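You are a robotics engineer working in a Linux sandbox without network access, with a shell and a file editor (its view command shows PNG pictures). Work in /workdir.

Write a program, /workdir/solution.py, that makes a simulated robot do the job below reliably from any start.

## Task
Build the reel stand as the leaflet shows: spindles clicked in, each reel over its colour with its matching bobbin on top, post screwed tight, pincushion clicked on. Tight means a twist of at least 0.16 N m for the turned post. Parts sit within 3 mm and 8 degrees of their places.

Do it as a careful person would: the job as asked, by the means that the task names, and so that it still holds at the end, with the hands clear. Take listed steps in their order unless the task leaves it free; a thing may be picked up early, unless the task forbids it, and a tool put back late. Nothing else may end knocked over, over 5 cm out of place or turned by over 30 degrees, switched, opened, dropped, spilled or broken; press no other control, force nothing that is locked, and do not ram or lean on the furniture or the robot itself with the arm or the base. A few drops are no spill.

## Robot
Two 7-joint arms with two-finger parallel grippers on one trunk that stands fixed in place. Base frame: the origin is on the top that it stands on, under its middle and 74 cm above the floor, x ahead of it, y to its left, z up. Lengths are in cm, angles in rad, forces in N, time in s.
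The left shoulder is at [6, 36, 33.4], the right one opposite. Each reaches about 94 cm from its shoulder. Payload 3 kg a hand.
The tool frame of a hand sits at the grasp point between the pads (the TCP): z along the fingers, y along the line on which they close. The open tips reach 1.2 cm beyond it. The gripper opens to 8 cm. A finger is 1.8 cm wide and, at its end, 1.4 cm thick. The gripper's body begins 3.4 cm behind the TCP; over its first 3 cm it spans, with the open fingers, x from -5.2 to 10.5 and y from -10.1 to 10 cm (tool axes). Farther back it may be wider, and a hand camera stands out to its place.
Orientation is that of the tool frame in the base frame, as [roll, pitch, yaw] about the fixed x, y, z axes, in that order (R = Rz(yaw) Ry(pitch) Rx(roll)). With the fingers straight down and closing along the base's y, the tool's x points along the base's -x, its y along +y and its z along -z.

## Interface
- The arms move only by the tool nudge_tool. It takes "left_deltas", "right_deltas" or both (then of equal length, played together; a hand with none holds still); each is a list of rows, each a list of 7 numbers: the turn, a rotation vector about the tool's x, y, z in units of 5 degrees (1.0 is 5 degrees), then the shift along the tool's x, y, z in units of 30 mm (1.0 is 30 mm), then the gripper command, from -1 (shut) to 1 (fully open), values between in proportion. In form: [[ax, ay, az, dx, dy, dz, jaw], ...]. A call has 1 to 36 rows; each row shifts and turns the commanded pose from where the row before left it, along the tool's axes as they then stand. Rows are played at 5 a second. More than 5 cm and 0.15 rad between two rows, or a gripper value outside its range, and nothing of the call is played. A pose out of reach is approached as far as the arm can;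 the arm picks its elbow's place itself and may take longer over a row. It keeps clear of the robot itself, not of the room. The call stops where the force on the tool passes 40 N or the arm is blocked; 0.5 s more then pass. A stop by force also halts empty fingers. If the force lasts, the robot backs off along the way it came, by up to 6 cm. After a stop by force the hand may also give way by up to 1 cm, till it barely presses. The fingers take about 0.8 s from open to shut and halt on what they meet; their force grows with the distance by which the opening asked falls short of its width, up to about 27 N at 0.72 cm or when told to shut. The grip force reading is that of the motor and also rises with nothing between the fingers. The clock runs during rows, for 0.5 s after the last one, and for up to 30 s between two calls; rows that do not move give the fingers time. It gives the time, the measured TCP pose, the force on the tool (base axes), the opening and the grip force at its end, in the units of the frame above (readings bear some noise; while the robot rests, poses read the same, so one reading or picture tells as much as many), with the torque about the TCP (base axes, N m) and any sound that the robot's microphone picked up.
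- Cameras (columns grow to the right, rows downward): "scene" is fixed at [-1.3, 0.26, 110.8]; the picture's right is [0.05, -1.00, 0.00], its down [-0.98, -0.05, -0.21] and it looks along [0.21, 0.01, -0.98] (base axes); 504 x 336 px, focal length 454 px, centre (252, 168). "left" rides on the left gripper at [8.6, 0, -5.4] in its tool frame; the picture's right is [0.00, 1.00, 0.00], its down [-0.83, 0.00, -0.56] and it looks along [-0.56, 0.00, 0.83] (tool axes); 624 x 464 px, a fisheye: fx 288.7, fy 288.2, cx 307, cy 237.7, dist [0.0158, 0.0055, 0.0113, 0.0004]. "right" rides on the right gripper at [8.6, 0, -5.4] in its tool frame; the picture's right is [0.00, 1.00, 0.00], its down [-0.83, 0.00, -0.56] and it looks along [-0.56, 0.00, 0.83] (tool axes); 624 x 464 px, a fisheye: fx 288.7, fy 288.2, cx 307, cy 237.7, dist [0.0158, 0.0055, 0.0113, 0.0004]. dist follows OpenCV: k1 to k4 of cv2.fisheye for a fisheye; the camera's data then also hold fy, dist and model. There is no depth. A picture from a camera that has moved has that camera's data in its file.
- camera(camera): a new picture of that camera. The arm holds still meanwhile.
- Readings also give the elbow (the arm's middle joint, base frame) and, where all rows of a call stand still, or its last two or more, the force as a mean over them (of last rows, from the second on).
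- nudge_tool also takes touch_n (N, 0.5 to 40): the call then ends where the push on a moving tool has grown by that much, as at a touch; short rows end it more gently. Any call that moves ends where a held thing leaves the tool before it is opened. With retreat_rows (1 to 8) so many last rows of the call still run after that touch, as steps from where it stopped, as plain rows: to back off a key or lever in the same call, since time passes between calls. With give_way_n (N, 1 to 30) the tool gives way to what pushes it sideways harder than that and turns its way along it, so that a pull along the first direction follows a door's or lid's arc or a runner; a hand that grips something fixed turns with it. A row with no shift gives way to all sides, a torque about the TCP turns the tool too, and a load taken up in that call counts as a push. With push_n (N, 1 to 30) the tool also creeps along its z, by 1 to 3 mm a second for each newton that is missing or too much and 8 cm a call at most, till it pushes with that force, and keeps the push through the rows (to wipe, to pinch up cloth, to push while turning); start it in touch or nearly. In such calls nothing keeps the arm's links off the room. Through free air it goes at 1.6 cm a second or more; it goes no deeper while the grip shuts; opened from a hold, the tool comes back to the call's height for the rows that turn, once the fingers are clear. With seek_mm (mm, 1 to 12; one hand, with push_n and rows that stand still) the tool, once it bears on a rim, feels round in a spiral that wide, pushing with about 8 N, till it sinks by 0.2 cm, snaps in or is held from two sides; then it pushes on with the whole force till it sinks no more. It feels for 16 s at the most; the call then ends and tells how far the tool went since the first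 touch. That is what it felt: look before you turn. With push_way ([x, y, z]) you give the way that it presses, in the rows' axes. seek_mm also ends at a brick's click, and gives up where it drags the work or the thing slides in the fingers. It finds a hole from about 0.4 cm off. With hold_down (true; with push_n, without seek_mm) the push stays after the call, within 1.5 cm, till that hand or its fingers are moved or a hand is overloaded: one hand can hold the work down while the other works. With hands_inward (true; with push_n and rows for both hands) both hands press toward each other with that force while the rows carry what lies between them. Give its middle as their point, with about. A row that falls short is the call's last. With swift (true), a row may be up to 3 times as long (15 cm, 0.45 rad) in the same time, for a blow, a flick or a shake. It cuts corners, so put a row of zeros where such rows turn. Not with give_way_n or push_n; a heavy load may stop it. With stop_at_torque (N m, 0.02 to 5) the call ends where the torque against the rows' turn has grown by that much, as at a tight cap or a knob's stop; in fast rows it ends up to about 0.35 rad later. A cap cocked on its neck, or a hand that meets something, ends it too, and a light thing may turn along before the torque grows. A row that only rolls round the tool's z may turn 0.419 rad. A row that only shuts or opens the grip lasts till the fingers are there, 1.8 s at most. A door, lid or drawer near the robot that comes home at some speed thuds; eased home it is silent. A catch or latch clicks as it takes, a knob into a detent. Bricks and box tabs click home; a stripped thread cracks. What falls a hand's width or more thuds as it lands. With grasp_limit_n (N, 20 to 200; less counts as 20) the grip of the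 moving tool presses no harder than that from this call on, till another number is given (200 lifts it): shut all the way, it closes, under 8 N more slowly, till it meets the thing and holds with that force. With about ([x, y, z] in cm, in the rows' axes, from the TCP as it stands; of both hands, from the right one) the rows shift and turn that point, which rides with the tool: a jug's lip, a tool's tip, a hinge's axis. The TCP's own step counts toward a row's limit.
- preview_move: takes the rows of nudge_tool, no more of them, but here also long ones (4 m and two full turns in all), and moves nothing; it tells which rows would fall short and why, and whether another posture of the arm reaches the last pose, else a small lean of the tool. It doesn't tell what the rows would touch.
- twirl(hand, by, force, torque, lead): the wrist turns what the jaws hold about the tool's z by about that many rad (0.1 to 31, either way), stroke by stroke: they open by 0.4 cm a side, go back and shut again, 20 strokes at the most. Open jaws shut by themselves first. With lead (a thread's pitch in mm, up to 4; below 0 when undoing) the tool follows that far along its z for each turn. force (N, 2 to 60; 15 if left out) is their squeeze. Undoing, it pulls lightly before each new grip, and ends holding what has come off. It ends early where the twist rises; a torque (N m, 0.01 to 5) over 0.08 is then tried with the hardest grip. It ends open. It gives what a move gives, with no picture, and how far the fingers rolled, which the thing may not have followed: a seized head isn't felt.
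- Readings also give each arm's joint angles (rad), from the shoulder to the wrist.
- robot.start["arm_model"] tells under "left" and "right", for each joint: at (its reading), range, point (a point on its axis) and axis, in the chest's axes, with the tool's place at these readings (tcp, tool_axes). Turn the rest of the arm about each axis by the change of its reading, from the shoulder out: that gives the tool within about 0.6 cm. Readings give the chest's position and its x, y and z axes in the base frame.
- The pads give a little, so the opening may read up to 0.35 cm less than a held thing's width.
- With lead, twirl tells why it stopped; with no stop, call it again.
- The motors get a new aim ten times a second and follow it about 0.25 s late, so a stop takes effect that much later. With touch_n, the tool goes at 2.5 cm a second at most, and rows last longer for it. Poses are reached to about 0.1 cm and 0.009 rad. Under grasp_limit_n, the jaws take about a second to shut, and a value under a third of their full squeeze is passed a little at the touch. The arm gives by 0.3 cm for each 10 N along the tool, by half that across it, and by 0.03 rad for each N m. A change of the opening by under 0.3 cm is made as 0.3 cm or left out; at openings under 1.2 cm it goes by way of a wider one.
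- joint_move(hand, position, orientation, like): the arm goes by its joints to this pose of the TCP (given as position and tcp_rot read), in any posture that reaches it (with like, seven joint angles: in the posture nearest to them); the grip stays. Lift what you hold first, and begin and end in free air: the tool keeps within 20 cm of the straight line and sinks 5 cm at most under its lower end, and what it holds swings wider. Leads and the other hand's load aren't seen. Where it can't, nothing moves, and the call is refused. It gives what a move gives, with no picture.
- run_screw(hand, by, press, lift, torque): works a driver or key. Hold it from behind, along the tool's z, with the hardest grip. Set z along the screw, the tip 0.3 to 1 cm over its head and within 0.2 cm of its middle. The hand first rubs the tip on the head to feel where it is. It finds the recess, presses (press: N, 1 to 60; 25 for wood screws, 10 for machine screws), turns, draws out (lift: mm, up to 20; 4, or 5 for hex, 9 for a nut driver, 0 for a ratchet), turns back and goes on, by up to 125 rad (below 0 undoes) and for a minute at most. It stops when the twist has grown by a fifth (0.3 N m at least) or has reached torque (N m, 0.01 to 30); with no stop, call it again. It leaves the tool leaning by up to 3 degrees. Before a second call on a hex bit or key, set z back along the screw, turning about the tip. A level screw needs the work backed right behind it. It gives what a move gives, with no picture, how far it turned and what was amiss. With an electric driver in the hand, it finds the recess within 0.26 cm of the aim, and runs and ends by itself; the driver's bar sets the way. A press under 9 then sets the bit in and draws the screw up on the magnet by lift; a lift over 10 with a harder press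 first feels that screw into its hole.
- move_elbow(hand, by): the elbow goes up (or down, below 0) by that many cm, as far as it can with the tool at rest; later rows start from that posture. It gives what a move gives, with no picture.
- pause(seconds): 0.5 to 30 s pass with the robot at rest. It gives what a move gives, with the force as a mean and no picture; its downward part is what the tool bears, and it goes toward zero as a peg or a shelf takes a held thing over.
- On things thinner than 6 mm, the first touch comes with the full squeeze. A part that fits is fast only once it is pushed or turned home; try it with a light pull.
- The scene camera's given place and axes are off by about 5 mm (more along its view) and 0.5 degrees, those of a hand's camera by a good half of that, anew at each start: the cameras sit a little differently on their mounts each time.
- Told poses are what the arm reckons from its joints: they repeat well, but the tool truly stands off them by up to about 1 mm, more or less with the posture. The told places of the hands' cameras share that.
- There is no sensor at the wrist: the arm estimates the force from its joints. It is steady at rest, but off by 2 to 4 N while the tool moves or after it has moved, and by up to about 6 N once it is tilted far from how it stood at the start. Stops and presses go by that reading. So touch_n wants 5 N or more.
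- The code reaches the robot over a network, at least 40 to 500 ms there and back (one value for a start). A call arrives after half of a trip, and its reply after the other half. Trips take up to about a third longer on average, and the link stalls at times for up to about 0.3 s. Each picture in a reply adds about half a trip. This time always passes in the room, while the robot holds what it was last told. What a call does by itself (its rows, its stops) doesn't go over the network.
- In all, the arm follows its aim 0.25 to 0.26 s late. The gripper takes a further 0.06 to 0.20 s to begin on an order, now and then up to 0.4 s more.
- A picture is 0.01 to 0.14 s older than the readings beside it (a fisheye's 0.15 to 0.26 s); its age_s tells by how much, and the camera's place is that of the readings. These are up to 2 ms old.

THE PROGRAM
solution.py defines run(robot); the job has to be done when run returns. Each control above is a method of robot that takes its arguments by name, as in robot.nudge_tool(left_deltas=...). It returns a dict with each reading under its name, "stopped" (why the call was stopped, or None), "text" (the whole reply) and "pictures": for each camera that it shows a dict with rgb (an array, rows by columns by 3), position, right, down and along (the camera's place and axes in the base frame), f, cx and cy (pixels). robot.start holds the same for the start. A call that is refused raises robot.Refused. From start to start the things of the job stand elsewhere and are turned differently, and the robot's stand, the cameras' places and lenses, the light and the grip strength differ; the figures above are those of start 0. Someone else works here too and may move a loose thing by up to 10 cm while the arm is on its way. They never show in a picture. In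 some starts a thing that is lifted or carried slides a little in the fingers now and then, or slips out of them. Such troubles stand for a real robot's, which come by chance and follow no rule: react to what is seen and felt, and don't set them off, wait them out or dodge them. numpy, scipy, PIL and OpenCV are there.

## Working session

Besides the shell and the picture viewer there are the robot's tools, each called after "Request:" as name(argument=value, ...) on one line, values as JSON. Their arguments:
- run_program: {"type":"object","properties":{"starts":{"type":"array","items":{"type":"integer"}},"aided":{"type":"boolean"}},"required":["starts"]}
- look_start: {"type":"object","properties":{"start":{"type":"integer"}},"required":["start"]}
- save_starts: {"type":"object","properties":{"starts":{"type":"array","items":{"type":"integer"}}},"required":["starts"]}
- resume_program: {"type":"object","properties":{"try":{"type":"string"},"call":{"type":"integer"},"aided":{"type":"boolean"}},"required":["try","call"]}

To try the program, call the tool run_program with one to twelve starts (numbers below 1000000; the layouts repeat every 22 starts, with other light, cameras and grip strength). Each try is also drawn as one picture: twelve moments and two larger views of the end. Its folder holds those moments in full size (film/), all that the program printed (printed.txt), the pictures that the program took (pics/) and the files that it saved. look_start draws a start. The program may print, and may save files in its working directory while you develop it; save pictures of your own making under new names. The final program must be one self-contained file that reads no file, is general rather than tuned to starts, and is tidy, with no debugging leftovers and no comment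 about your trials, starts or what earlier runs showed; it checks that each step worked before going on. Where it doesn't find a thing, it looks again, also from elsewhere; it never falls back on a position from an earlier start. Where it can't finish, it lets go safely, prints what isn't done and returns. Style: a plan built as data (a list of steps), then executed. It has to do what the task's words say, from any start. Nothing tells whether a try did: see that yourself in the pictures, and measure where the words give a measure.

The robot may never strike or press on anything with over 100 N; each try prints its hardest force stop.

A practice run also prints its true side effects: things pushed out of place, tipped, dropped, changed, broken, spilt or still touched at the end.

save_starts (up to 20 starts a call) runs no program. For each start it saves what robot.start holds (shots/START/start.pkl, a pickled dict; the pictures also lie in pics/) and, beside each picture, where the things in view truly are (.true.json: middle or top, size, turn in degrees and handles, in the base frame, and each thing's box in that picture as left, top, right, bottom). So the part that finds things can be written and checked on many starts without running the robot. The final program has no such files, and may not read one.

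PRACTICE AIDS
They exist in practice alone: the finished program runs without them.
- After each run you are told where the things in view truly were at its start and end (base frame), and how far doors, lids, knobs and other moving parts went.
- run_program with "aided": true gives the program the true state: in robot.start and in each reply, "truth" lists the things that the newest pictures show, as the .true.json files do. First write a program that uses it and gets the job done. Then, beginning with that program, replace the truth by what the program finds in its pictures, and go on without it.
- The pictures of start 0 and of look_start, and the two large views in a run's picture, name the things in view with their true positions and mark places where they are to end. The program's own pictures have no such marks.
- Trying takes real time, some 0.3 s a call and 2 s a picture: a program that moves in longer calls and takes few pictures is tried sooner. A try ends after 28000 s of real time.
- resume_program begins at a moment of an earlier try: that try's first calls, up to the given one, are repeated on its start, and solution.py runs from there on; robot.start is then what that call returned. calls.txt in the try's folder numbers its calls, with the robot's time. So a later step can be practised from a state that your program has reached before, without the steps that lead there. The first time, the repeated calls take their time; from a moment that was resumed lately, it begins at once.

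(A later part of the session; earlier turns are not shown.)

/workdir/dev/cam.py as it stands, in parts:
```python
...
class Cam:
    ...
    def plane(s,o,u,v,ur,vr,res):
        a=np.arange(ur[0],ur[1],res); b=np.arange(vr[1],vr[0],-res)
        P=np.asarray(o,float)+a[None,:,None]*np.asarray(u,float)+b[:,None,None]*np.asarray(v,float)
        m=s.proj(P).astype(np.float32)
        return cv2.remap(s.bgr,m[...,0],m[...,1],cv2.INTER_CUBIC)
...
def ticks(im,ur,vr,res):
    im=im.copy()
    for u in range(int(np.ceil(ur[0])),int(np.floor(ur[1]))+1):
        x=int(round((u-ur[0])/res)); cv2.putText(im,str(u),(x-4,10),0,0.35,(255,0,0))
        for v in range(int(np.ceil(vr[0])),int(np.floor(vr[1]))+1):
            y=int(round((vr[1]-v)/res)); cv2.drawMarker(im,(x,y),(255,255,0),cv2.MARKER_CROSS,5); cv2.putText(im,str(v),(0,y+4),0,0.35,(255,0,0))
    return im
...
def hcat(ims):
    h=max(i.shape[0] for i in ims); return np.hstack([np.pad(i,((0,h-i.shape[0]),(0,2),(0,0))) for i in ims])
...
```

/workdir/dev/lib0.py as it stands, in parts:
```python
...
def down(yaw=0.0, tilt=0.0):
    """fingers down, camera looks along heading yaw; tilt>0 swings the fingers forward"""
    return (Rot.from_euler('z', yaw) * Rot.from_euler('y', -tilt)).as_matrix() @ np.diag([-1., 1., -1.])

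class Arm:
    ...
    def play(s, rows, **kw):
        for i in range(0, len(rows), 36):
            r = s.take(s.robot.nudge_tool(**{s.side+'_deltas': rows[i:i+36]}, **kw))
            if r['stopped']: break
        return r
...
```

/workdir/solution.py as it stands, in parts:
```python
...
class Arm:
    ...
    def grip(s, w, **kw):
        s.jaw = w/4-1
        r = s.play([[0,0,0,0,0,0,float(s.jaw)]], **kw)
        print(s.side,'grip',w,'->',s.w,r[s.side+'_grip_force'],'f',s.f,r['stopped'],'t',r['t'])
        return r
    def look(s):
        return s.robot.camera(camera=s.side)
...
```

```bash
cd /workdir; D=$(ls -d runs/* | tail -1); echo $D; cut -c1-420 $D/printed.txt | sed "s/'truth.*//" | head -52
```

```text
runs/004_start13
left go [52.2   0.38 35.46] -> [52.18  0.37 35.57] rot err [-0.001  0.002 -0.   ] f [-2.2  0.2 -1.6] w 8.0 None t 1.0 []
right go [ 40 -45  35] -> [ 39.99 -45.01  35.  ] rot err [ 0.003  0.    -0.001] f [-1.  -0.3 -0.1] w 8.0 None t 2.3 []
left go [26.8   4.65 18.  ] -> [26.7   4.69 17.97] rot err [-0.002  0.002 -0.001] f [-1.4  0.  -0.1] w 8.0 None t 4.6 []
zero [26.74  4.67 17.99] [-0.    -0.    -0.001] [-1.5  0.1 -0.1] [0.721, -0.246, 0.288, 2.789, 0.124, 0.592, 0.897] 5.5
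zero [26.74  4.67 17.99] [-0.    -0.    -0.001] [-1.4  0.  -0.2] [0.721, -0.246, 0.288, 2.789, 0.124, 0.592, 0.897] 6.3
zero [26.74  4.67 17.99] [-0.    -0.    -0.001] [-1.5  0.  -0.1] [0.721, -0.246, 0.288, 2.789, 0.124, 0.592, 0.897] 7.3
pause [26.74  4.67 17.99] [-0.    -0.    -0.001] [-1.6  0.1 -0.2] [0.721, -0.246, 0.288, 2.789, 0.124, 0.592, 0.897] 10.0
ax3 1 [26.74  4.67 17.99] [-0.    -0.    -0.001] [-1.6  0.1 -0.1] [0.721, -0.246, 0.288, 2.789, 0.124, 0.592, 0.897] 10.8
ax3 1 [26.74  4.67 17.99] [-0.    -0.    -0.001] [-1.4 -0.1  0. ] [0.721, -0.246, 0.288, 2.789, 0.124, 0.592, 0.897] 11.7
ax3 1 [26.63  4.66 17.97] [-0.    -0.    -0.001] [-1.7  0.4 -2. ] [0.723, -0.248, 0.29, 2.791, 0.126, 0.592, 0.899] 12.6
ax3 1 [26.63  4.66 17.98] [-0.    -0.    -0.001] [-1.7  0.3 -2. ] [0.723, -0.248, 0.29, 2.791, 0.126, 0.592, 0.899] 13.5
ax3 -1 [26.63  4.66 17.98] [-0.    -0.    -0.001] [-1.6  0.3 -1.9] [0.723, -0.248, 0.29, 2.791, 0.126, 0.592, 0.899] 14.3
ax3 -1 [26.63  4.66 17.98] [-0.    -0.    -0.001] [-1.8  0.3 -2. ] [0.723, -0.248, 0.29, 2.791, 0.126, 0.592, 0.899] 15.2
ax3 -1 [26.78  4.67 17.99] [-0.    -0.    -0.001] [-2.4  0.7 -1.1] [0.721, -0.246, 0.288, 2.789, 0.124, 0.592, 0.897] 16.1
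ax3 -1 [26.77  4.67 17.99] [-0.    -0.    -0.001] [-2.4  0.7 -1. ] [0.721, -0.246, 0.288, 2.789, 0.124, 0.592, 0.897] 17.0
ax4 1 [26.77  4.67 17.99] [-0.    -0.    -0.001] [-2.3  0.6 -1. ] [0.721, -0.246, 0.288, 2.789, 0.124, 0.592, 0.897] 17.9
ax4 1 [26.77  4.67 17.99] [-0.    -0.    -0.001] [-2.4  0.6 -1.1] [0.721, -0.246, 0.288, 2.789, 0.124, 0.592, 0.897] 18.8
ax4 1 [26.72  4.76 17.98] [-0.    -0.    -0.001] [-2.6  0.8  1.5] [0.721, -0.248, 0.286, 2.793, 0.126, 0.592, 0.895] 19.7
ax4 1 [26.72  4.76 17.98] [-0.    -0.    -0.001] [-2.5  0.6  1.5] [0.721, -0.248, 0.286, 2.793, 0.126, 0.592, 0.895] 20.6
ax4 -1 [26.72  4.76 17.98] [-0.    -0.    -0.001] [-2.4  0.7  1.6] [0.721, -0.248, 0.286, 2.793, 0.126, 0.592, 0.895] 21.4
ax4 -1 [26.72  4.76 17.98] [-0.    -0.    -0.001] [-2.5  0.7  1.5] [0.721, -0.248, 0.286, 2.793, 0.126, 0.592, 0.895] 22.3
ax4 -1 [26.75  4.66 17.98] [-0.    -0.    -0.001] [-1.6 -0.2  0.1] [0.721, -0.244, 0.288, 2.789, 0.124, 0.592, 0.897] 23.2
ax4 -1 [26.75  4.66 17.98] [-0.    -0.    -0.001] [-1.6 -0.2  0.2] [0.721, -0.246, 0.288, 2.789, 0.124, 0.592, 0.897] 24.1
ax5 1 [26.75  4.66 17.98] [-0.    -0.    -0.001] [-1.7 -0.2  0.1] [0.721, -0.246, 0.288, 2.789, 0.124, 0.592, 0.897] 24.9
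ax5 1 [26.75  4.66 17.85] [-0.    -0.    -0.001] [-2.5 -0.8 -0.7] [0.719, -0.243, 0.288, 2.789, 0.124, 0.588, 0.897] 25.8
ax5 1 [26.75  4.66 17.86] [-0.    -0.    -0.001] [-2.6 -0.8 -0.6] [0.721, -0.243, 0.288, 2.789, 0.124, 0.586, 0.897] 26.7
ax5 1 [26.75  4.66 17.86] [-0.    -0.    -0.001] [-2.6 -0.8 -0.7] [0.721, -0.243, 0.288, 2.789, 0.124, 0.586, 0.897] 27.6
ax5 -1 [26.75  4.66 17.86] [-0.    -0.    -0.001] [-2.5 -0.7 -0.7] [0.721, -0.243, 0.288, 2.789, 0.124, 0.586, 0.897] 28.5
ax5 -1 [26.75  4.66 17.86] [-0.    -0.    -0.001] [-2.6 -0.8 -0.7] [0.721, -0.243, 0.288, 2.789, 0.124, 0.586, 0.897] 29.4
ax5 -1 [26.75  4.66 17.86] [-0.    -0.    -0.001] [-2.6 -0.8 -0.7] [0.721, -0.243, 0.288, 2.789, 0.124, 0.586, 0.897] 30.3
ax5 -1 [26.76  4.67 17.98] [-0.    -0.    -0.001] [-2.5 -1.   0.3] [0.721, -0.244, 0.288, 2.789, 0.124, 0.59, 0.897] 31.2
ax0 1 [26.76  4.68 17.97] [-0.    -0.    -0.001] [-2.4 -1.1  0.4] [0.721, -0.244, 0.288, 2.789, 0.124, 0.59, 0.897] 32.1
ax0 1 [26.76  4.68 17.97] [-0.    -0.    -0.001] [-2.6 -1.   0.4] [0.721, -0.244, 0.288, 2.789, 0.124, 0.59, 0.897] 33.0
ax0 1 [26.75  4.69 17.97] [-0.009  0.002  0.   ] [-3.2 -0.4  0.2] [0.724, -0.248, 0.284, 2.794, 0.133, 0.581, 0.89] 33.8
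ax0 1 [26.76  4.69 17.97] [-0.009  0.002  0.   ] [-3.3 -0.4  0.2] [0.723, -0.248, 0.284, 2.794, 0.133, 0.581, 0.89] 34.7
ax0 -1 [26.76  4.69 17.97] [-0.009  0.002  0.   ] [-3.2 -0.4  0.2] [0.723, -0.248, 0.284, 2.794, 0.133, 0.581, 0.89] 35.6
ax0 -1 [26.76  4.69 17.97] [-0.009  0.002  0.   ] [-3.3 -0.3  0.2] [0.723, -0.248, 0.284, 2.794, 0.133, 0.581, 0.89] 36.5
ax0 -1 [26.77  4.68 17.96] [-0.001  0.     0.   ] [-2.  -0.9 -0.6] [0.719, -0.244, 0.288, 2.789, 0.124, 0.59, 0.897] 37.4
ax0 -1 [26.76  4.68 17.96] [-0.001  0.     0.   ] [-2.  -0.9 -0.7] [0.719, -0.244, 0.288, 2.789, 0.124, 0.59, 0.897] 38.3
ax1 1 [26.76  4.68 17.96] [-0.001  0.     0.   ] [-2.1 -0.8 -0.7] [0.719, -0.244, 0.288, 2.789, 0.124, 0.59, 0.897] 39.2
ax1 1 [26.77  4.68 17.96] [-0.002 -0.009  0.001] [-2.9  0.2 -0.7] [0.723, -0.243, 0.283, 2.786, 0.134, 0.595, 0.887] 40.1
ax1 1 [26.77  4.68 17.96] [-0.002 -0.009  0.001] [-3.   0.3 -0.7] [0.723, -0.243, 0.283, 2.786, 0.134, 0.595, 0.887] 41.0
ax1 1 [26.77  4.68 17.96] [-0.002 -0.009  0.001] [-3.   0.2 -0.7] [0.723, -0.243, 0.283, 2.786, 0.134, 0.595, 0.887] 41.9
ax1 -1 [26.77  4.68 17.96] [-0.002 -0.009  0.001] [-3.   0.2 -0.7] [0.723, -0.243, 0.283, 2.786, 0.134, 0.595, 0.887] 42.8
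ax1 -1 [26.77  4.68 17.96] [-0.002 -0.009  0.001] [-3.   0.2 -0.7] [0.723, -0.243, 0.283, 2.786, 0.134, 0.595, 0.887] 43.6
ax1 -1 [26.77  4.68 17.96] [-0.002 -0.009  0.001] [-3.   0.2 -0.7] [0.723, -0.243, 0.283, 2.786, 0.134, 0.595, 0.887] 44.5
ax1 -1 [26.77  4.69 17.95] [-0.001 -0.    -0.001] [-4.2  0.6 -0.1] [0.719, -0.244, 0.288, 2.789, 0.124, 0.59, 0.897] 45.4
{'stopped': None, 'text': "left hand would fall short: row 1 (row 1: the arm would meet the robot's body; short by 4.0 cm and 0.175 rad; no clear posture reaches the last pose from here)", 'left hand would fall short': "row 1 (row 1: the arm would meet the robot's body; short by 4.0 cm and 0.175 rad; no clear posture reaches the last pose from here)", 
{'stopped': None, 'text': "left hand would fall short: row 1 (row 1: the arm would meet the robot's body; short by 7.2 cm and 0.0 rad; no clear posture reaches the last pose from here)", 'left hand would fall short': "row 1 (row 1: the arm would meet the robot's body; short by 7.2 cm and 0.0 rad; no clear posture reaches the last pose from here)", 
{'stopped': None, 'text': 'left hand would fall short: row 1 (row 1: joint 4 at its end (1 is at the shoulder); short by 9.6 cm and 0.0 rad; no clear posture reaches the last pose from here; it does with the tool turned by [0.0, 0.262, 0.0] rad about the base axes)', 'left hand would fall short': 'row 1 (row 1: joint 4 at its end (1 is at the shoulder); short by 9.6 cm and 0.0 rad; no clear posture reaches the last p
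{'stopped': None, 'text': "left hand would fall short: row 1 (row 1: the arm would meet the robot's body; short by 2.4 cm and 0.0 rad; no clear posture reaches the last pose from here; it does with the tool turned by [-0.192, 0.192, 0.0] rad about the base axes)", 'left hand would fall short': "row 1 (row 1: the arm would meet the robot's body; short by 2.4 cm and 0.0 rad; no clear posture reaches the last pose from 
left go [26.8   4.65 18.  ] -> [26.76  4.58 18.04] rot err [-0.001 -0.    -0.001] f [-2.3  0.4 -0.5] w 8.0 None t 47.0 []
```

```bash
cd /workdir; grep "would fall" runs/004_start13/printed.txt | sed "s/'truth.*//" | sed -n 3p; python3 - <<'EOF'
import json,numpy as np,cv2
im=np.full((620,1000,3),255,np.uint8)
f=lambda p:(int(500-p[1]*10),int(560-p[0]*10))
for sg in(1,-1):
    cv2.circle(im,f((6,36*sg)),80,(0,0,0),1);cv2.circle(im,f((6,36*sg)),280,(200,200,200),1)
cv2.circle(im,f((0,0)),55,(0,0,0),1)
hard=[]
for s in range(22):
    T={}
    for c in ['scene','left','right']:
        for t in json.load(open(f'shots/{s}/pics/000_{c}.true.json'))['things']: T[(t['name'],tuple(t['centre']))]=t
    P=[]
    for t in T.values():
        n=t['name'];p=t['centre']
        if 'base' in n:
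            a=np.radians(t['yaw']);u=np.array([np.cos(a),np.sin(a)]);v=np.array([-u[1],u[0]])
            cv2.polylines(im,[np.array([f(p[:2]+u*13.75*i+v*6*j) for i,j in((1,1),(1,-1),(-1,-1),(-1,1))])],True,(210,220,230))
        elif 'spindle' in n: cv2.circle(im,f(p),3,(0,150,0),-1)
        else:
            col=(255,0,0) if 'reel' in n else (0,0,255)
            cv2.putText(im,str(s),(f(p)[0]-6,f(p)[1]+4),0,0.35,col); P.append(p[:2])
            d=min(np.hypot(p[0]-6,abs(p[1])-36),np.hypot(p[0],p[1]))
            if d<16: hard.append((round(d,1),s,n,p[:2]))
    P=np.array(P);D=np.linalg.norm(P[:,None]-P,axis=2)+np.eye(len(P))*99; print(round(D.min(),1),end=' ')
print()
for h in sorted(hard): print(h)
cv2.imwrite('tmp/a.png',im)
EOF
```

```text
{'stopped': None, 'text': 'left hand would fall short: row 1 (row 1: joint 4 at its end (1 is at the shoulder); short by 9.6 cm and 0.0 rad; no clear posture reaches the last pose from here; it does with the tool turned by [0.0, 0.262, 0.0] rad about the base axes)', 'left hand would fall short': 'row 1 (row 1: joint 4 at its end (1 is at the shoulder); short by 9.6 cm and 0.0 rad; no clear posture reaches the last pose from here; it does with the tool turned by [0.0, 0.262, 0.0] rad about the base axes)', 
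5.1 6.5 5.5 4.5 6.1 4.4 5.7 5.4 4.6 4.8 5.4 5.4 4.2 6.7 4.8 4.9 7.1 5.2 4.5 4.5 6.6 4.5 
(np.float64(11.4), 6, 'red bobbin', [14.2, -28.1])
(np.float64(12.0), 4, 'red bobbin', [16.8, -30.8])
(np.float64(12.4), 15, 'purple bobbin', [14.3, -26.8])
(np.float64(12.4), 21, 'red bobbin', [8.7, -23.9])
(np.float64(12.6), 13, 'purple bobbin', [15.4, -27.6])
(np.float64(12.9), 19, 'red bobbin', [18.8, -34.8])
(np.float64(13.1), 7, 'red bobbin', [19.0, -34.6])
(np.float64(13.1), 10, 'purple bobbin', [13.5, -25.2])
(np.float64(13.2), 11, 'blue reel', [18.6, 32.1])
(np.float64(13.3), 4, 'yellow reel', [12.3, 5.1])
(np.float64(13.3), 17, 'green reel', [15.8, 27.0])
(np.float64(13.3), 21, 'blue bobbin', [15.1, -26.3])
(np.float64(13.4), 14, 'green reel', [19.4, 35.3])
(np.float64(13.4), 16, 'green reel', [19.4, 35.3])
(np.float64(13.6), 17, 'red bobbin', [18.7, -31.1])
(np.float64(13.7), 0, 'red bobbin', [13.9, -24.8])
(np.float64(13.9), 18, 'green reel', [19.7, 33.6])
(np.float64(14.1), 4, 'pink reel', [16.2, 26.2])
(np.float64(14.4), 20, 'purple bobbin', [14.2, -24.2])
(np.float64(14.5), 12, 'yellow reel', [9.8, 10.7])
(np.float64(14.7), 5, 'green bobbin', [11.8, -8.7])
(np.float64(14.7), 10, 'green reel', [20.7, 35.3])
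(np.float64(14.8), 0, 'green reel', [20.8, 35.1])
(np.float64(14.8), 3, 'purple bobbin', [14.5, -23.9])
(np.float64(14.9), 3, 'green reel', [19.8, 30.5])
(np.float64(14.9), 11, 'yellow reel', [11.2, 9.9])
(np.float64(15.0), 11, 'red bobbin', [19.7, -30.0])
(np.float64(15.0), 12, 'purple bobbin', [19.7, -29.9])
(np.float64(15.1), 5, 'red bobbin', [18.8, -28.0])
(np.float64(15.2), 2, 'yellow bobbin', [14.5, -23.4])
(np.float64(15.2), 12, 'green reel', [20.7, 32.0])
(np.float64(15.4), 11, 'purple bobbin', [14.7, -23.3])
(np.float64(15.4), 21, 'pink bobbin', [13.5, -7.4])
(np.float64(15.5), 6, 'purple bobbin', [20.2, -29.8])
(np.float64(15.5), 10, 'green bobbin', [13.8, -7.1])
(np.float64(15.7), 8, 'green reel', [21.3, 32.4])
(np.float64(15.7), 19, 'green reel', [20.2, 29.2])
(np.float64(15.7), 20, 'green reel', [21.6, 34.4])
(np.float64(15.8), 15, 'red bobbin', [19.9, -28.5])
(np.float64(15.9), 6, 'green reel', [21.9, 35.4])
(np.float64(15.9), 17, 'yellow reel', [12.4, 10.0])
```

View /workdir/tmp/a.png

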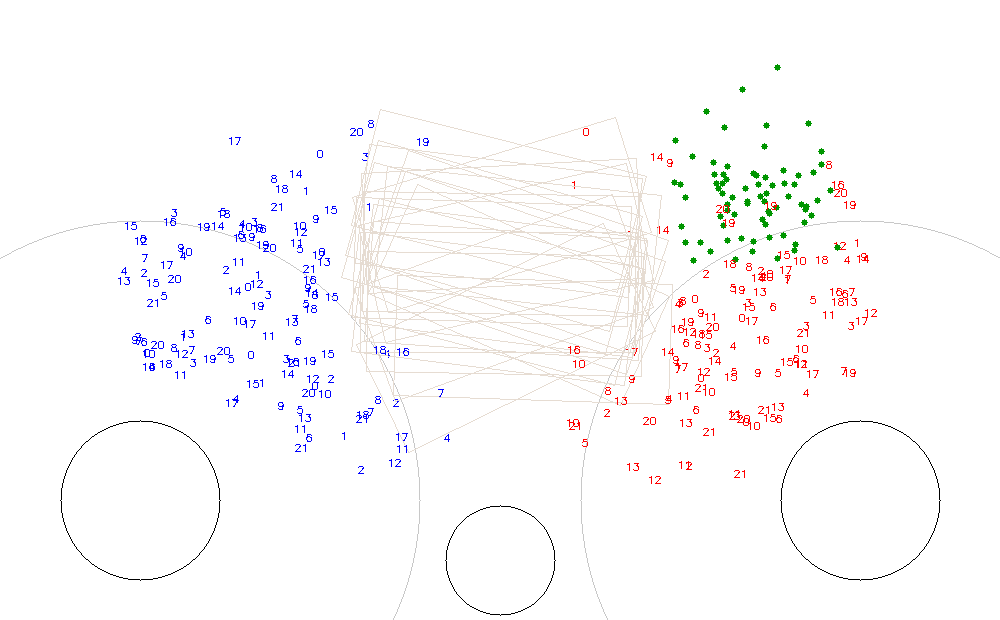

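```bash
cd /workdir; cat dev/lib0.py - > solution.py <<'EOF'
import re
np.set_printoptions(precision=3,suppress=True,linewidth=200)
def chain(p,R,way,jaw,step=100,turn=10):
    out=[]
    for q,Q in way:
        rv = Rot.from_matrix(R.T @ Q).as_rotvec(); d = np.asarray(q, float)-p
        n = int(max(1, np.ceil(np.linalg.norm(d)/step), np.ceil(np.linalg.norm(rv)/turn)))
        for i in range(n):
            out.append([*map(float, rv/n/np.radians(5)), *map(float, R.T@d/n/3), jaw]); R = R @ Rot.from_rotvec(rv/n).as_matrix()
        p=np.asarray(q,float)
    return out
def run(robot):
    L, R = Arm(robot,'left'), Arm(robot,'right')
    cp,cR=L.p.copy(),down(0)
    def go(way,step=4.5,hold=0,**kw):
        nonlocal cp,cR
        L.play(chain(cp,cR,way,0.,step,0.14)+[[0,0,0,0,0,0,0.]]*hold,**kw); cp,cR=np.array(way[-1][0],float),way[-1][1]
        print('err',L.p-cp,Rot.from_matrix(L.R@cR.T).as_rotvec(),L.f,L.r['t'],L.r['stopped'])
    go([(cp+[0,0,8],cR)]); R.go([40,-45,35]); D=down(0)
    go([([28,0,18],D)])
    print('hop1')
    for i in range(6): go([([28,0,19],D),([28,0,18],D)])
    print('hop slow')
    for i in range(4): go([([28,0,19],D),([28,0,18],D)],step=0.2,hold=2)
    print('hop .3')
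    for i in range(4): go([([28,0,18.3],D)]); go([([28,0,18],D)])
    print('descend')
    for i in range(6): go([([28,0,17.8-0.2*i],D)],step=0.1)
    print('descend touch')
    for i in range(6): go([([28,0,16-i],D)],step=0.2,touch_n=8)
    print('far')
    for i in range(4): go([([28,0,30],D),([28,0,18],D)])
    for i in range(4): go([([28,10,30],D),([28,0,18],D)],hold=3)
    for park in (([40,-45,35],0),([10,-80,35],-1.5),([-20,-70,35],-2.2)):
        R.go(park[0],down(park[1])); print(R.r['right_joint angles'])
        for phi in (0,25,50,80):
            u=np.array([np.cos(np.radians(phi)),np.sin(np.radians(phi)),0]); o=np.array([6,-36,1.4])
            line=[]
            for dy in (0,0.5):
                for t in (0,0.15,0.3):
                    yaw=np.radians(phi)-np.pi+dy; Q=down(yaw,t)
                    r=robot.preview_move(left_deltas=chain(cp,cR,[([28,-5,18],down(yaw/2)),([26,-16,5],Q),(o+18*u,Q),(o+7*u,Q)],0.))
                    m=re.search(r'\(row (\d+): ([^;]*); short by ([\d.]+)',r['text'])
                    line.append('ok' if not m else f"{m[1]}:{m[2][:7]}:{7+float(m[3]):.1f}")
            print(phi,line)
    print(r['text'])
    print(robot.preview_move(left_deltas=chain(cp,cR,[([28,-5,18],down(-1))],0.))['text'])
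EOF
```

```text
(no output)
```

Request:
run_program(starts=[13], aided=true)

```text
start 13: the program ran to its end; ended at 88 s after 117 calls; force stops 0; side effects: none; picture: runs/005_start13/film.png
truly, at the start (base frame, cm): stepped base middle [26.8, 0.2, 2.4], turned -90.0 degrees; red reel middle [32.3, 26.2, 2.3], turned -174.0 degrees; red bobbin middle [13.8, -18.4, 0.6], turned -156.0 degrees; yellow reel middle [14.3, 19.7, 2.3], turned 160.0 degrees; yellow bobbin middle [25.9, -34.9, 0.6], turned 150.0 degrees; green reel middle [28.0, 37.8, 2.3], turned -170.0 degrees; green bobbin middle [9.4, -13.1, 0.6], turned 160.0 degrees; blue reel middle [22.7, 31.4, 2.3], turned -173.0 degrees; blue bobbin middle [26.9, -25.8, 0.6], turned 168.0 degrees; purple reel middle [29.9, 17.8, 2.3], turned -179.0 degrees; purple bobbin middle [15.4, -27.6, 0.6], turned 141.0 degrees; pink reel middle [23.9, 21.0, 2.3], turned -160.0 degrees; pink bobbin middle [16.0, -11.9, 0.6], turned -159.0 degrees; spindle middle [31.8, -18.5, 5.4], turned -176.0 degrees; spindle middle [32.0, -22.7, 5.4], turned -176.0 degrees; spindle middle [32.3, -26.9, 5.4], turned -176.0 degrees
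truly, at the end (base frame, cm): stepped base middle [26.8, 0.2, 2.4], turned -90.0 degrees; red reel middle [32.3, 26.2, 2.3], turned -174.0 degrees; red bobbin middle [13.8, -18.4, 0.6], turned -156.0 degrees; yellow reel middle [14.3, 19.7, 2.3], turned 160.0 degrees; yellow bobbin middle [25.9, -34.9, 0.6], turned 150.0 degrees; green reel middle [28.0, 37.8, 2.3], turned -170.0 degrees; green bobbin middle [9.4, -13.1, 0.6], turned 160.0 degrees; blue reel middle [22.7, 31.4, 2.3], turned -173.0 degrees; blue bobbin middle [26.9, -25.8, 0.6], turned 168.0 degrees; purple reel middle [29.9, 17.8, 2.3], turned -179.0 degrees; pink reel middle [23.9, 21.0, 2.3], turned -160.0 degrees; pink bobbin middle [16.0, -11.9, 0.6], turned -159.0 degrees; spindle middle [31.8, -18.5, 5.4], turned -176.0 degrees; spindle middle [32.0, -22.7, 5.4], turned -176.0 degrees; spindle middle [32.3, -26.9, 5.4], turned -176.0 degrees; spindle middle [36.0, -18.2, 5.4], turned -176.0 degrees
.   0.9] 51.5 None
err [ 0.   -0.02  0.05] [-0.001  0.    -0.   ] [-0.4  1.1 -0.1] 53.4 None
err [0.01 0.04 0.01] [-0.002  0.    -0.   ] [-2.2  2.1  0.1] 55.5 None
err [-0.02  0.05  0.01] [-0.001  0.    -0.   ] [-0.6  1.6  0.6] 58.4 None
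err [-0.03  0.05  0.  ] [-0.002  0.    -0.   ] [-2.7  0.2 -0.7] 61.3 None
err [-0.08  0.03  0.03] [-0.002  0.    -0.   ] [-1.   0.2 -0.6] 64.1 None
err [-0.07  0.01  0.07] [-0.001  0.    -0.   ] [-2.2  0.7  1.2] 67.0 None
right go [ 40 -45  35] -> [ 39.97 -44.97  35.02] rot err [-0.002 -0.002 -0.001] f [-1.6 -0.6  0.8] w 8.0 None t 67.9 []
[-0.026, -0.649, -0.206, 2.621, -0.138, 1.164, -0.138]
0 ['4:the arm:15.6', '4:the arm:14.8', '4:the arm:13.9', '4:the arm:15.6', '4:the arm:14.9', '4:the arm:14.2']
25 ['4:the arm:15.7', '4:the arm:14.9', '4:the arm:14.2', '4:the arm:15.7', '4:the arm:15.1', '4:the arm:14.5']
50 ['4:the arm:15.7', '4:the arm:14.9', '4:the arm:14.2', '4:the arm:15.9', '4:the arm:15.3', '4:the arm:14.5']
80 ['4:the arm:15.6', '4:the arm:14.9', '4:the arm:14.0', '4:the arm:15.7', '4:the arm:15.1', '4:the arm:14.3']
right go [ 10 -80  35] -> [  9.98 -80.01  34.95] rot err [0.003 0.005 0.   ] f [-2.1 -1.9  1.2] w 8.0 None t 75.4 []
[-0.702, -0.449, -0.71, 2.374, -0.316, 1.133, 0.278]
0 ['4:the arm:15.6', '4:the arm:16.8', '4:the arm:15.4', '4:the arm:15.6', '4:the arm:14.9', '4:the arm:14.2']
25 ['4:the arm:15.7', '4:the arm:14.9', '4:the arm:14.2', '4:the arm:15.7', '4:the arm:15.1', '4:the arm:14.5']
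50 ['4:the arm:15.7', '4:the arm:14.9', '4:the arm:14.2', '4:the arm:15.9', '4:the arm:15.3', '4:the arm:14.5']
80 ['4:the arm:15.6', '4:the arm:14.9', '4:the arm:14.0', '4:the arm:15.7', '4:the arm:15.1', '4:the arm:14.3']
right go [-20 -70  35] -> [-19.86 -70.    35.09] rot err [-0.007 -0.    -0.001] f [-1.1  0.1 -0.2] w 8.0 None t 83.1 []
[-1.185, -0.642, -0.901, 2.391, -0.527, 1.237, 0.415]
0 ['4:the arm:15.6', '4:the arm:15.4', '4:the arm:14.3', '4:the arm:15.6', '4:the arm:14.9', '4:the arm:14.2']
25 ['4:the arm:16.0', '4:the arm:14.9', '4:the arm:14.2', '4:the arm:16.0', '4:the arm:15.1', '4:the arm:14.5']
50 ['4:the arm:15.7', '4:the arm:14.9', '4:the arm:14.2', '4:the arm:15.9', '4:the arm:15.3', '4:the arm:14.5']
80 ['4:the arm:15.6', '4:the arm:14.9', '4:the arm:14.0', '4:the arm:15.7', '4:the arm:15.1', '4:the arm:14.3']
left hand would fall short: row 4 (row 4: the arm would meet the robot's body; short by 7.3 cm and 0.0 rad; no clear posture reaches the last pose from here)
every row is in reach
```

```bash
cd /workdir; D=$(ls -d runs/* | tail -1); echo $D; cut -c1-620 $D/printed.txt | head -56
```

```text
runs/005_start13
err [-0.03 -0.01  0.06] [-0.002 -0.002 -0.001] [-2.2  0.2 -1.5] 1.0 None
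right go [ 40 -45  35] -> [ 39.97 -44.98  35.05] rot err [0.003 0.    0.001] f [-1.2 -0.6 -0.4] w 8.0 None t 2.3 []
err [-0.08  0.02  0.01] [-0.002 -0.003  0.002] [-0.6  0.6  0.4] 4.4 None
hop1
err [-0.03  0.04  0.02] [-0.001  0.    -0.   ] [-2.2  0.8  0. ] 5.5 None
err [-0.02  0.07  0.05] [-0.001  0.    -0.   ] [-0.8  0.3 -1.4] 6.6 None
err [-0.03  0.03  0.09] [-0.002  0.    -0.   ] [-2.1  0.8  1.9] 7.7 None
err [-0.04  0.07  0.05] [-0.001  0.    -0.   ] [-0.7  2.3  0.8] 8.8 None
err [-0.05  0.06  0.02] [-0.001  0.    -0.   ] [-0.9  0.  -1.2] 9.8 None
err [-0.05  0.02  0.06] [-0.002  0.    -0.   ] [-1.8  0.8  0. ] 10.9 None
hop slow
err [-0.04  0.04  0.08] [-0.001  0.    -0.   ] [-0.9  1.2 -1.5] 14.0 None
err [-0.03  0.02  0.02] [-0.001  0.    -0.   ] [-0.2  2.1 -1. ] 17.1 None
err [-0.03  0.02  0.07] [-0.001  0.    -0.   ] [-2.2 -2.3  2.9] 20.2 None
err [-0.04  0.02  0.05] [-0.001  0.    -0.   ] [-1.7  0.2  0.5] 23.2 None
hop .3
err [-0.03 -0.    0.04] [-0.001  0.    -0.   ] [-1.7 -1.1 -0.4] 24.1 None
err [-0.03 -0.02  0.07] [-0.002  0.    -0.   ] [-2.5 -0.4  0. ] 25.0 None
err [-0.06  0.06  0.03] [-0.001  0.    -0.   ] [-1.7 -0.9 -0.1] 25.9 None
err [-0.05  0.01  0.07] [-0.001  0.    -0.   ] [-2.2  1.2  0.5] 26.8 None
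err [-0.05  0.04  0.02] [-0.001  0.    -0.   ] [-1.4  1.3 -0.5] 27.7 None
err [-0.03  0.03  0.07] [-0.001  0.    -0.   ] [-1.3  0.2  0.8] 28.6 None
err [-0.05  0.05 -0.01] [-0.001  0.    -0.   ] [-0.4  0.5 -2. ] 29.5 None
err [-0.04  0.03  0.04] [-0.001  0.    -0.   ] [-1.1  1.2 -0.9] 30.4 None
descend
err [-0.04  0.    0.03] [-0.001  0.    -0.   ] [ 0.3  1.9 -0.5] 31.5 None
err [-0.06  0.03 -0.01] [-0.001  0.    -0.   ] [-0.1  0.2 -0.8] 32.5 None
err [-0.05  0.02  0.05] [-0.001  0.    -0.   ] [-2.   1.9  1.3] 33.6 None
err [-0.03  0.01 -0.02] [-0.001  0.    -0.   ] [-3.3 -0.1 -0.7] 34.9 None
err [-0.03  0.01  0.01] [-0.002  0.    -0.   ] [-3.1  0.3  1.1] 36.0 None
err [-0.04 -0.01  0.07] [-0.001  0.    -0.   ] [-2.2 -0.1 -1. ] 37.1 None
descend touch
err [-0.05  0.01  0.06] [-0.001  0.    -0.   ] [-1.   1.1  1. ] 38.8 None
err [-0.03 -0.01 -0.02] [-0.001  0.    -0.   ] [-1.6  0.4  0.3] 40.4 None
err [-0.05 -0.01  0.05] [-0.001  0.    -0.   ] [-1.8  0.5  0.6] 42.1 None
err [-0.04 -0.03  0.03] [-0.001  0.    -0.   ] [-1.3  1.4 -0.8] 43.8 None
err [-0.09  0.02  0.04] [-0.001  0.    -0.   ] [-2.3  0.1  0.9] 45.5 None
err [-0.06 -0.01  0.  ] [-0.001  0.    -0.   ] [-1.6  1.1  0.9] 47.2 None
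far
err [-0.03  0.05  0.04] [-0.001  0.    -0.   ] [-1.8  1.1 -2.1] 49.6 None
err [0.   0.07 0.04] [-0.001  0.    -0.   ] [-1.1  0.   0.9] 51.5 None
err [ 0.   -0.02  0.05] [-0.001  0.    -0.   ] [-0.4  1.1 -0.1] 53.4 None
err [0.01 0.04 0.01] [-0.002  0.    -0.   ] [-2.2  2.1  0.1] 55.5 None
err [-0.02  0.05  0.01] [-0.001  0.    -0.   ] [-0.6  1.6  0.6] 58.4 None
err [-0.03  0.05  0.  ] [-0.002  0.    -0.   ] [-2.7  0.2 -0.7] 61.3 None
err [-0.08  0.03  0.03] [-0.002  0.    -0.   ] [-1.   0.2 -0.6] 64.1 None
err [-0.07  0.01  0.07] [-0.001  0.    -0.   ] [-2.2  0.7  1.2] 67.0 None
right go [ 40 -45  35] -> [ 39.97 -44.97  35.02] rot err [-0.002 -0.002 -0.001] f [-1.6 -0.6  0.8] w 8.0 None t 67.9 []
[-0.026, -0.649, -0.206, 2.621, -0.138, 1.164, -0.138]
0 ['4:the arm:15.6', '4:the arm:14.8', '4:the arm:13.9', '4:the arm:15.6', '4:the arm:14.9', '4:the arm:14.2']
25 ['4:the arm:15.7', '4:the arm:14.9', '4:the arm:14.2', '4:the arm:15.7', '4:the arm:15.1', '4:the arm:14.5']
50 ['4:the arm:15.7', '4:the arm:14.9', '4:the arm:14.2', '4:the arm:15.9', '4:the arm:15.3', '4:the arm:14.5']
80 ['4:the arm:15.6', '4:the arm:14.9', '4:the arm:14.0', '4:the arm:15.7', '4:the arm:15.1', '4:the arm:14.3']
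right go [ 10 -80  35] -> [  9.98 -80.01  34.95] rot err [0.003 0.005 0.   ] f [-2.1 -1.9  1.2] w 8.0 None t 75.4 []
[-0.702, -0.449, -0.71, 2.374, -0.316, 1.133, 0.278]
0 ['4:the arm:15.6', '4:the arm:16.8', '4:the arm:15.4', '4:the arm:15.6', '4:the arm:14.9', '4:the arm:14.2']
```

```bash
cd /workdir; python3 - <<'EOF'
s=open('solution.py').read()
open('dev/lib1.py','w').write(s[:s.index('def run(robot)')])
EOF
cat dev/lib1.py - > solution.py <<'EOF'
def run(robot):
    L, R = Arm(robot,'left'), Arm(robot,'right')
    L.go(L.p+[0,0,8]); R.go([40,-45,35]); L.go([28,0,18],down(0))
    def pv(A,way,r0):
        r=robot.preview_move(**{A.side+'_deltas':chain(A.p,A.R,way,0.)})
        m=re.search(r'\(row (\d+): ([^;]*); short by ([\d.]+)',r['text'])
        return 'ok' if not m else f"{m[1]}:{m[2].replace('the arm would meet','')[:12]}:{r0+float(m[3]):.1f}"
    for phi in (0,25,50,80):
        u=np.array([np.cos(np.radians(phi)),np.sin(np.radians(phi)),0]); o=np.array([6,-36,1.4])
        for yaw in (min(np.radians(phi),0.6),):
            print('L',phi,yaw,[pv(L,[([28,-5,18],down(yaw/2)),([26,-16,5],down(yaw,t)),(o+18*u,down(yaw,t)),(o+7*u,down(yaw,t))],7) for t in (-0.3,-0.6,-0.8,-1.0,-1.3)])
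        yaw=np.radians(phi)
        print('R',phi,[pv(R,[(o+40*u+[0,0,20],down(yaw,t)),(o+25*u,down(yaw,t)),(o+7*u,down(yaw,t))],7) for t in (0,-0.15,-0.3,-0.45,-0.6,-0.8,-1.0,-1.3)])
    u=np.array([.7,.7,0])
    print('z',[pv(L,[([28,-5,18],down(-1.2)),([26,-16,5],down(-2.3)),(o+20*u+[0,0,z],down(-2.3)),(o+7*u+[0,0,z],down(-2.3))],7) for z in (0,3,6,10,15)])
    print('yaw',[pv(L,[([28,-5,18],down(y/2)),([26,-16,5],down(y)),(o+24*u,down(y)),(o+7*u,down(y))],7) for y in (-2.3,-1.8,-1.3,-0.8,-0.3,0.3)])
    for phi in (-60,-30,0):
        u=np.array([np.cos(np.radians(phi)),np.sin(np.radians(phi)),0]); o=np.array([0,0,1.4])
        print('pole',phi,[pv(L,[([28,-5,18],down(y/2)),([26,-6,5],down(y)),(o+19*u,down(y)),(o+4*u,down(y))],4) for y in (0,-0.8,-1.6,-2.4,-3.1,-3.9)])
    L.go([40,20,17],down(0)); R.go([45,-25,35],down(0.8,0.4)); R.go([40,-2,27],down(1.57,0.9)); R.look()
    L.grip(3)
    L.go([40,20,17],down(-1.57)); R.look()
    L.go([40,20,17],down(-3.14)); R.look()
EOF
```

```text
(no output)
```

Request:
run_program(starts=[13], aided=true)

```text
start 13: the program ran to its end; ended at 35 s after 93 calls; force stops 0; side effects: none; picture: runs/006_start13/film.png
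truly, at the start (base frame, cm): stepped base middle [26.8, 0.2, 2.4], turned -90.0 degrees; red reel middle [32.3, 26.2, 2.3], turned -174.0 degrees; red bobbin middle [13.8, -18.4, 0.6], turned -156.0 degrees; yellow reel middle [14.3, 19.7, 2.3], turned 160.0 degrees; yellow bobbin middle [25.9, -34.9, 0.6], turned 150.0 degrees; green reel middle [28.0, 37.8, 2.3], turned -170.0 degrees; green bobbin middle [9.4, -13.1, 0.6], turned 160.0 degrees; blue reel middle [22.7, 31.4, 2.3], turned -173.0 degrees; blue bobbin middle [26.9, -25.8, 0.6], turned 168.0 degrees; purple reel middle [29.9, 17.8, 2.3], turned -179.0 degrees; purple bobbin middle [15.4, -27.6, 0.6], turned 141.0 degrees; pink reel middle [23.9, 21.0, 2.3], turned -160.0 degrees; pink bobbin middle [16.0, -11.9, 0.6], turned -159.0 degrees; spindle middle [31.8, -18.5, 5.4], turned -176.0 degrees; spindle middle [32.0, -22.7, 5.4], turned -176.0 degrees; spindle middle [32.3, -26.9, 5.4], turned -176.0 degrees
truly, at the end (base frame, cm): stepped base middle [26.8, 0.2, 2.4], turned -90.0 degrees; red reel middle [32.3, 26.2, 2.3], turned -174.0 degrees; red bobbin middle [13.8, -18.4, 0.6], turned -156.0 degrees; yellow reel middle [14.3, 19.7, 2.3], turned 160.0 degrees; yellow bobbin middle [25.9, -34.9, 0.6], turned 150.0 degrees; green reel middle [28.0, 37.8, 2.3], turned -170.0 degrees; green bobbin middle [9.4, -13.1, 0.6], turned 160.0 degrees; blue reel middle [22.7, 31.4, 2.3], turned -173.0 degrees; blue bobbin middle [26.9, -25.8, 0.6], turned 168.0 degrees; purple reel middle [29.9, 17.8, 2.3], turned -179.0 degrees; purple bobbin middle [15.4, -27.6, 0.6], turned 141.0 degrees; pink reel middle [23.9, 21.0, 2.3], turned -160.0 degrees; pink bobbin middle [16.0, -11.9, 0.6], turned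 -159.0 degrees; spindle middle [31.8, -18.5, 5.4], turned -176.0 degrees; spindle middle [32.0, -22.7, 5.4], turned -176.0 degrees; spindle middle [32.3, -26.9, 5.4], turned -176.0 degrees
 is s:9.9', '3:joint 2 at i:13.9']
R 0 ["3: the robot's:21.1", "3: the robot's:19.9", "3: the robot's:18.5", '3:joint 4 at i:17.8', "3: the robot's:15.3", "3: the robot's:13.3", "3: the robot's:11.2", "3: the robot's:8.0"]
L 25 0.4363323129985824 ["3: the robot's:8.4", "4: the robot's:15.7", "4: the robot's:13.7", "4: the robot's:11.6", "4: the robot's:8.4"]
R 25 ["3: the robot's:21.3", "3: the robot's:20.2", "3: the robot's:19.7", "3: the robot's:17.7", "3: the robot's:15.6", "3: the robot's:13.6", "3: the robot's:11.5", "3: the robot's:8.3"]
L 50 0.6 ["3: the robot's:8.1", "4: the robot's:15.9", "4: the robot's:13.9", "4: the robot's:11.9", "4: the robot's:8.7"]
R 50 ['1: the other a:15.2', '1: the other a:16.2', '1: the other a:16.9', '1: the other a:18.0', '1: the other a:17.7', '1: the other a:7.9', '2: the other a:23.4', '2: the other a:24.5']
L 80 0.6 ["4: the robot's:15.6", "4: the robot's:14.3", "4: the robot's:13.6", "4: the robot's:13.0", "4: the robot's:11.6"]
R 80 ['1: the other a:19.5', '1: the other a:20.8', '1: the other a:23.6', '1: the other a:27.1', '1: the other a:29.1', '1: the other a:31.2', '1: the other a:32.6', '1: the other a:34.2']
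z ["4: the robot's:15.8", "4: the robot's:15.8", "4: the robot's:15.8", '4: the other a:15.6', '4: the other a:16.1']
yaw ["4: the robot's:15.9", "4: the robot's:15.8", "4: the robot's:19.5", "4: the robot's:21.1", "4: the robot's:19.8", "4: the robot's:20.0"]
pole -60 ["3: the robot's:4.9", "4: the robot's:14.0", "4: the robot's:8.8", "4: the robot's:13.8", "3: the robot's:4.9", "4: the robot's:8.9"]
pole -30 ["4: the robot's:10.3", "4: the robot's:13.7", "4: the robot's:11.3", "4: the robot's:13.8", "4: the robot's:8.5", "4: the robot's:8.9"]
pole 0 ["4: the robot's:14.4", "4: the robot's:9.5", "4: the robot's:14.2", "4: the robot's:8.8", "4: the robot's:8.7", "4: the robot's:9.2"]
left go [40 20 17] -> [40.05 19.99 17.05] rot err [ 0.002 -0.004 -0.002] f [-1.8 -0.3 -0.1] w 8.0 None t 22.0 []
right go [ 45 -25  35] -> [ 45.05 -24.97  34.88] rot err [-0.007 -0.005  0.004] f [-2.1  0.2  0.5] w 8.0 None t 24.1 []
right go [40 -2 27] -> [40.08 -1.93 27.16] rot err [-0.004  0.001  0.   ] f [-4.2 -0.4  0.6] w 8.0 None t 26.2 []
left grip 3 -> 2.98 0.0 f [-0.3  0.9  0.4] None t 27.8
left go [40 20 17] -> [40.   20.   16.93] rot err [ 0.001  0.002 -0.004] f [-3.1  1.5  1.2] w 2.98 None t 30.8 []
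left go [40 20 17] -> [40.03 20.   17.02] rot err [-0.001 -0.002  0.003] f [-2.9  0.   0.6] w 2.98 None t 34.2 []
```

```bash
cd /workdir; D=$(ls -d runs/* | tail -1); echo $D; cut -c1-620 $D/printed.txt | head -14 | tail -11; python3 - <<EOF
import sys,glob; sys.path.insert(0,'dev')
from cam import *
F=sorted(glob.glob('$D/pics/*right.png'))[1:]
ims=[ticks(Cam(f).plane([40,20,17],[1,0,0],[0,0,1],(-13,13),(-3,24),0.05),(-13,13),(-3,24),0.05) for f in F]
cv2.imwrite('tmp/a.jpg',hcat(ims)); print([Cam(f).o for f in F])
EOF
```

```text
runs/006_start13
L 0 0.0 ["3: the robot's:11.1", "4: the robot's:15.4", '3:the arm is s:7.6', '3:the arm is s:9.9', '3:joint 2 at i:13.9']
R 0 ["3: the robot's:21.1", "3: the robot's:19.9", "3: the robot's:18.5", '3:joint 4 at i:17.8', "3: the robot's:15.3", "3: the robot's:13.3", "3: the robot's:11.2", "3: the robot's:8.0"]
L 25 0.4363323129985824 ["3: the robot's:8.4", "4: the robot's:15.7", "4: the robot's:13.7", "4: the robot's:11.6", "4: the robot's:8.4"]
R 25 ["3: the robot's:21.3", "3: the robot's:20.2", "3: the robot's:19.7", "3: the robot's:17.7", "3: the robot's:15.6", "3: the robot's:13.6", "3: the robot's:11.5", "3: the robot's:8.3"]
L 50 0.6 ["3: the robot's:8.1", "4: the robot's:15.9", "4: the robot's:13.9", "4: the robot's:11.9", "4: the robot's:8.7"]
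R 50 ['1: the other a:15.2', '1: the other a:16.2', '1: the other a:16.9', '1: the other a:18.0', '1: the other a:17.7', '1: the other a:7.9', '2: the other a:23.4', '2: the other a:24.5']
L 80 0.6 ["4: the robot's:15.6", "4: the robot's:14.3", "4: the robot's:13.6", "4: the robot's:13.0", "4: the robot's:11.6"]
R 80 ['1: the other a:19.5', '1: the other a:20.8', '1: the other a:23.6', '1: the other a:27.1', '1: the other a:29.1', '1: the other a:31.2', '1: the other a:32.6', '1: the other a:34.2']
z ["4: the robot's:15.8", "4: the robot's:15.8", "4: the robot's:15.8", '4: the other a:15.6', '4: the other a:16.1']
yaw ["4: the robot's:15.9", "4: the robot's:15.8", "4: the robot's:19.5", "4: the robot's:21.1", "4: the robot's:19.8", "4: the robot's:20.0"]
pole -60 ["3: the robot's:4.9", "4: the robot's:14.0", "4: the robot's:8.8", "4: the robot's:13.8", "3: the robot's:4.9", "4: the robot's:8.9"]
[array([ 40.01, -11.5 ,  23.88]), array([ 40.  , -11.49,  23.87]), array([ 40.  , -11.49,  23.87])]
```

View /workdir/tmp/a.jpg

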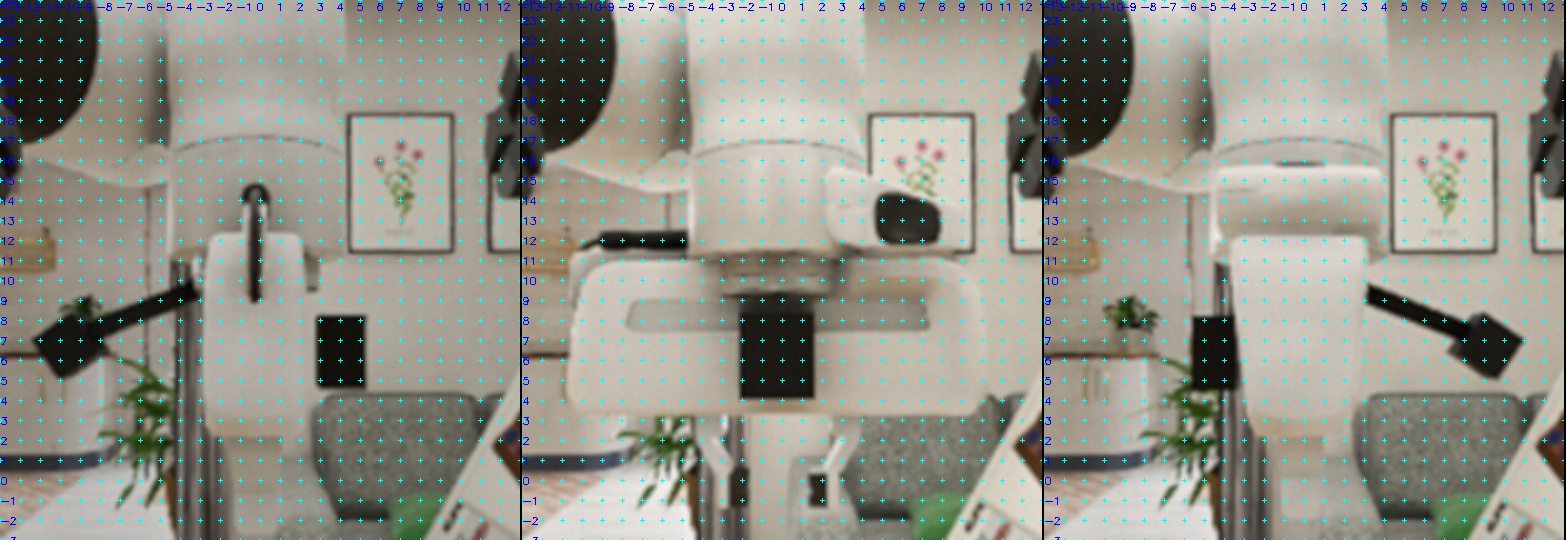

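```bash
cd /workdir
cat dev/lib1.py - > solution.py <<'EOF'
def run(robot):
    L, R = Arm(robot,'left'), Arm(robot,'right')
    import io,contextlib
    with contextlib.redirect_stdout(io.StringIO()):
      for A,sg in ((R,-1),(L,1)):
        A.go([*A.p[:2],38]); A.go([32,55*sg,36])
      for A,sg in ((L,1),(R,-1)):
        for y in (27,8):
            A.go([26,y*sg,26],down(0,-0.25)); A.look()
        A.go([32,55*sg,36],down(0))
EOF
```

```text
(no output)
```

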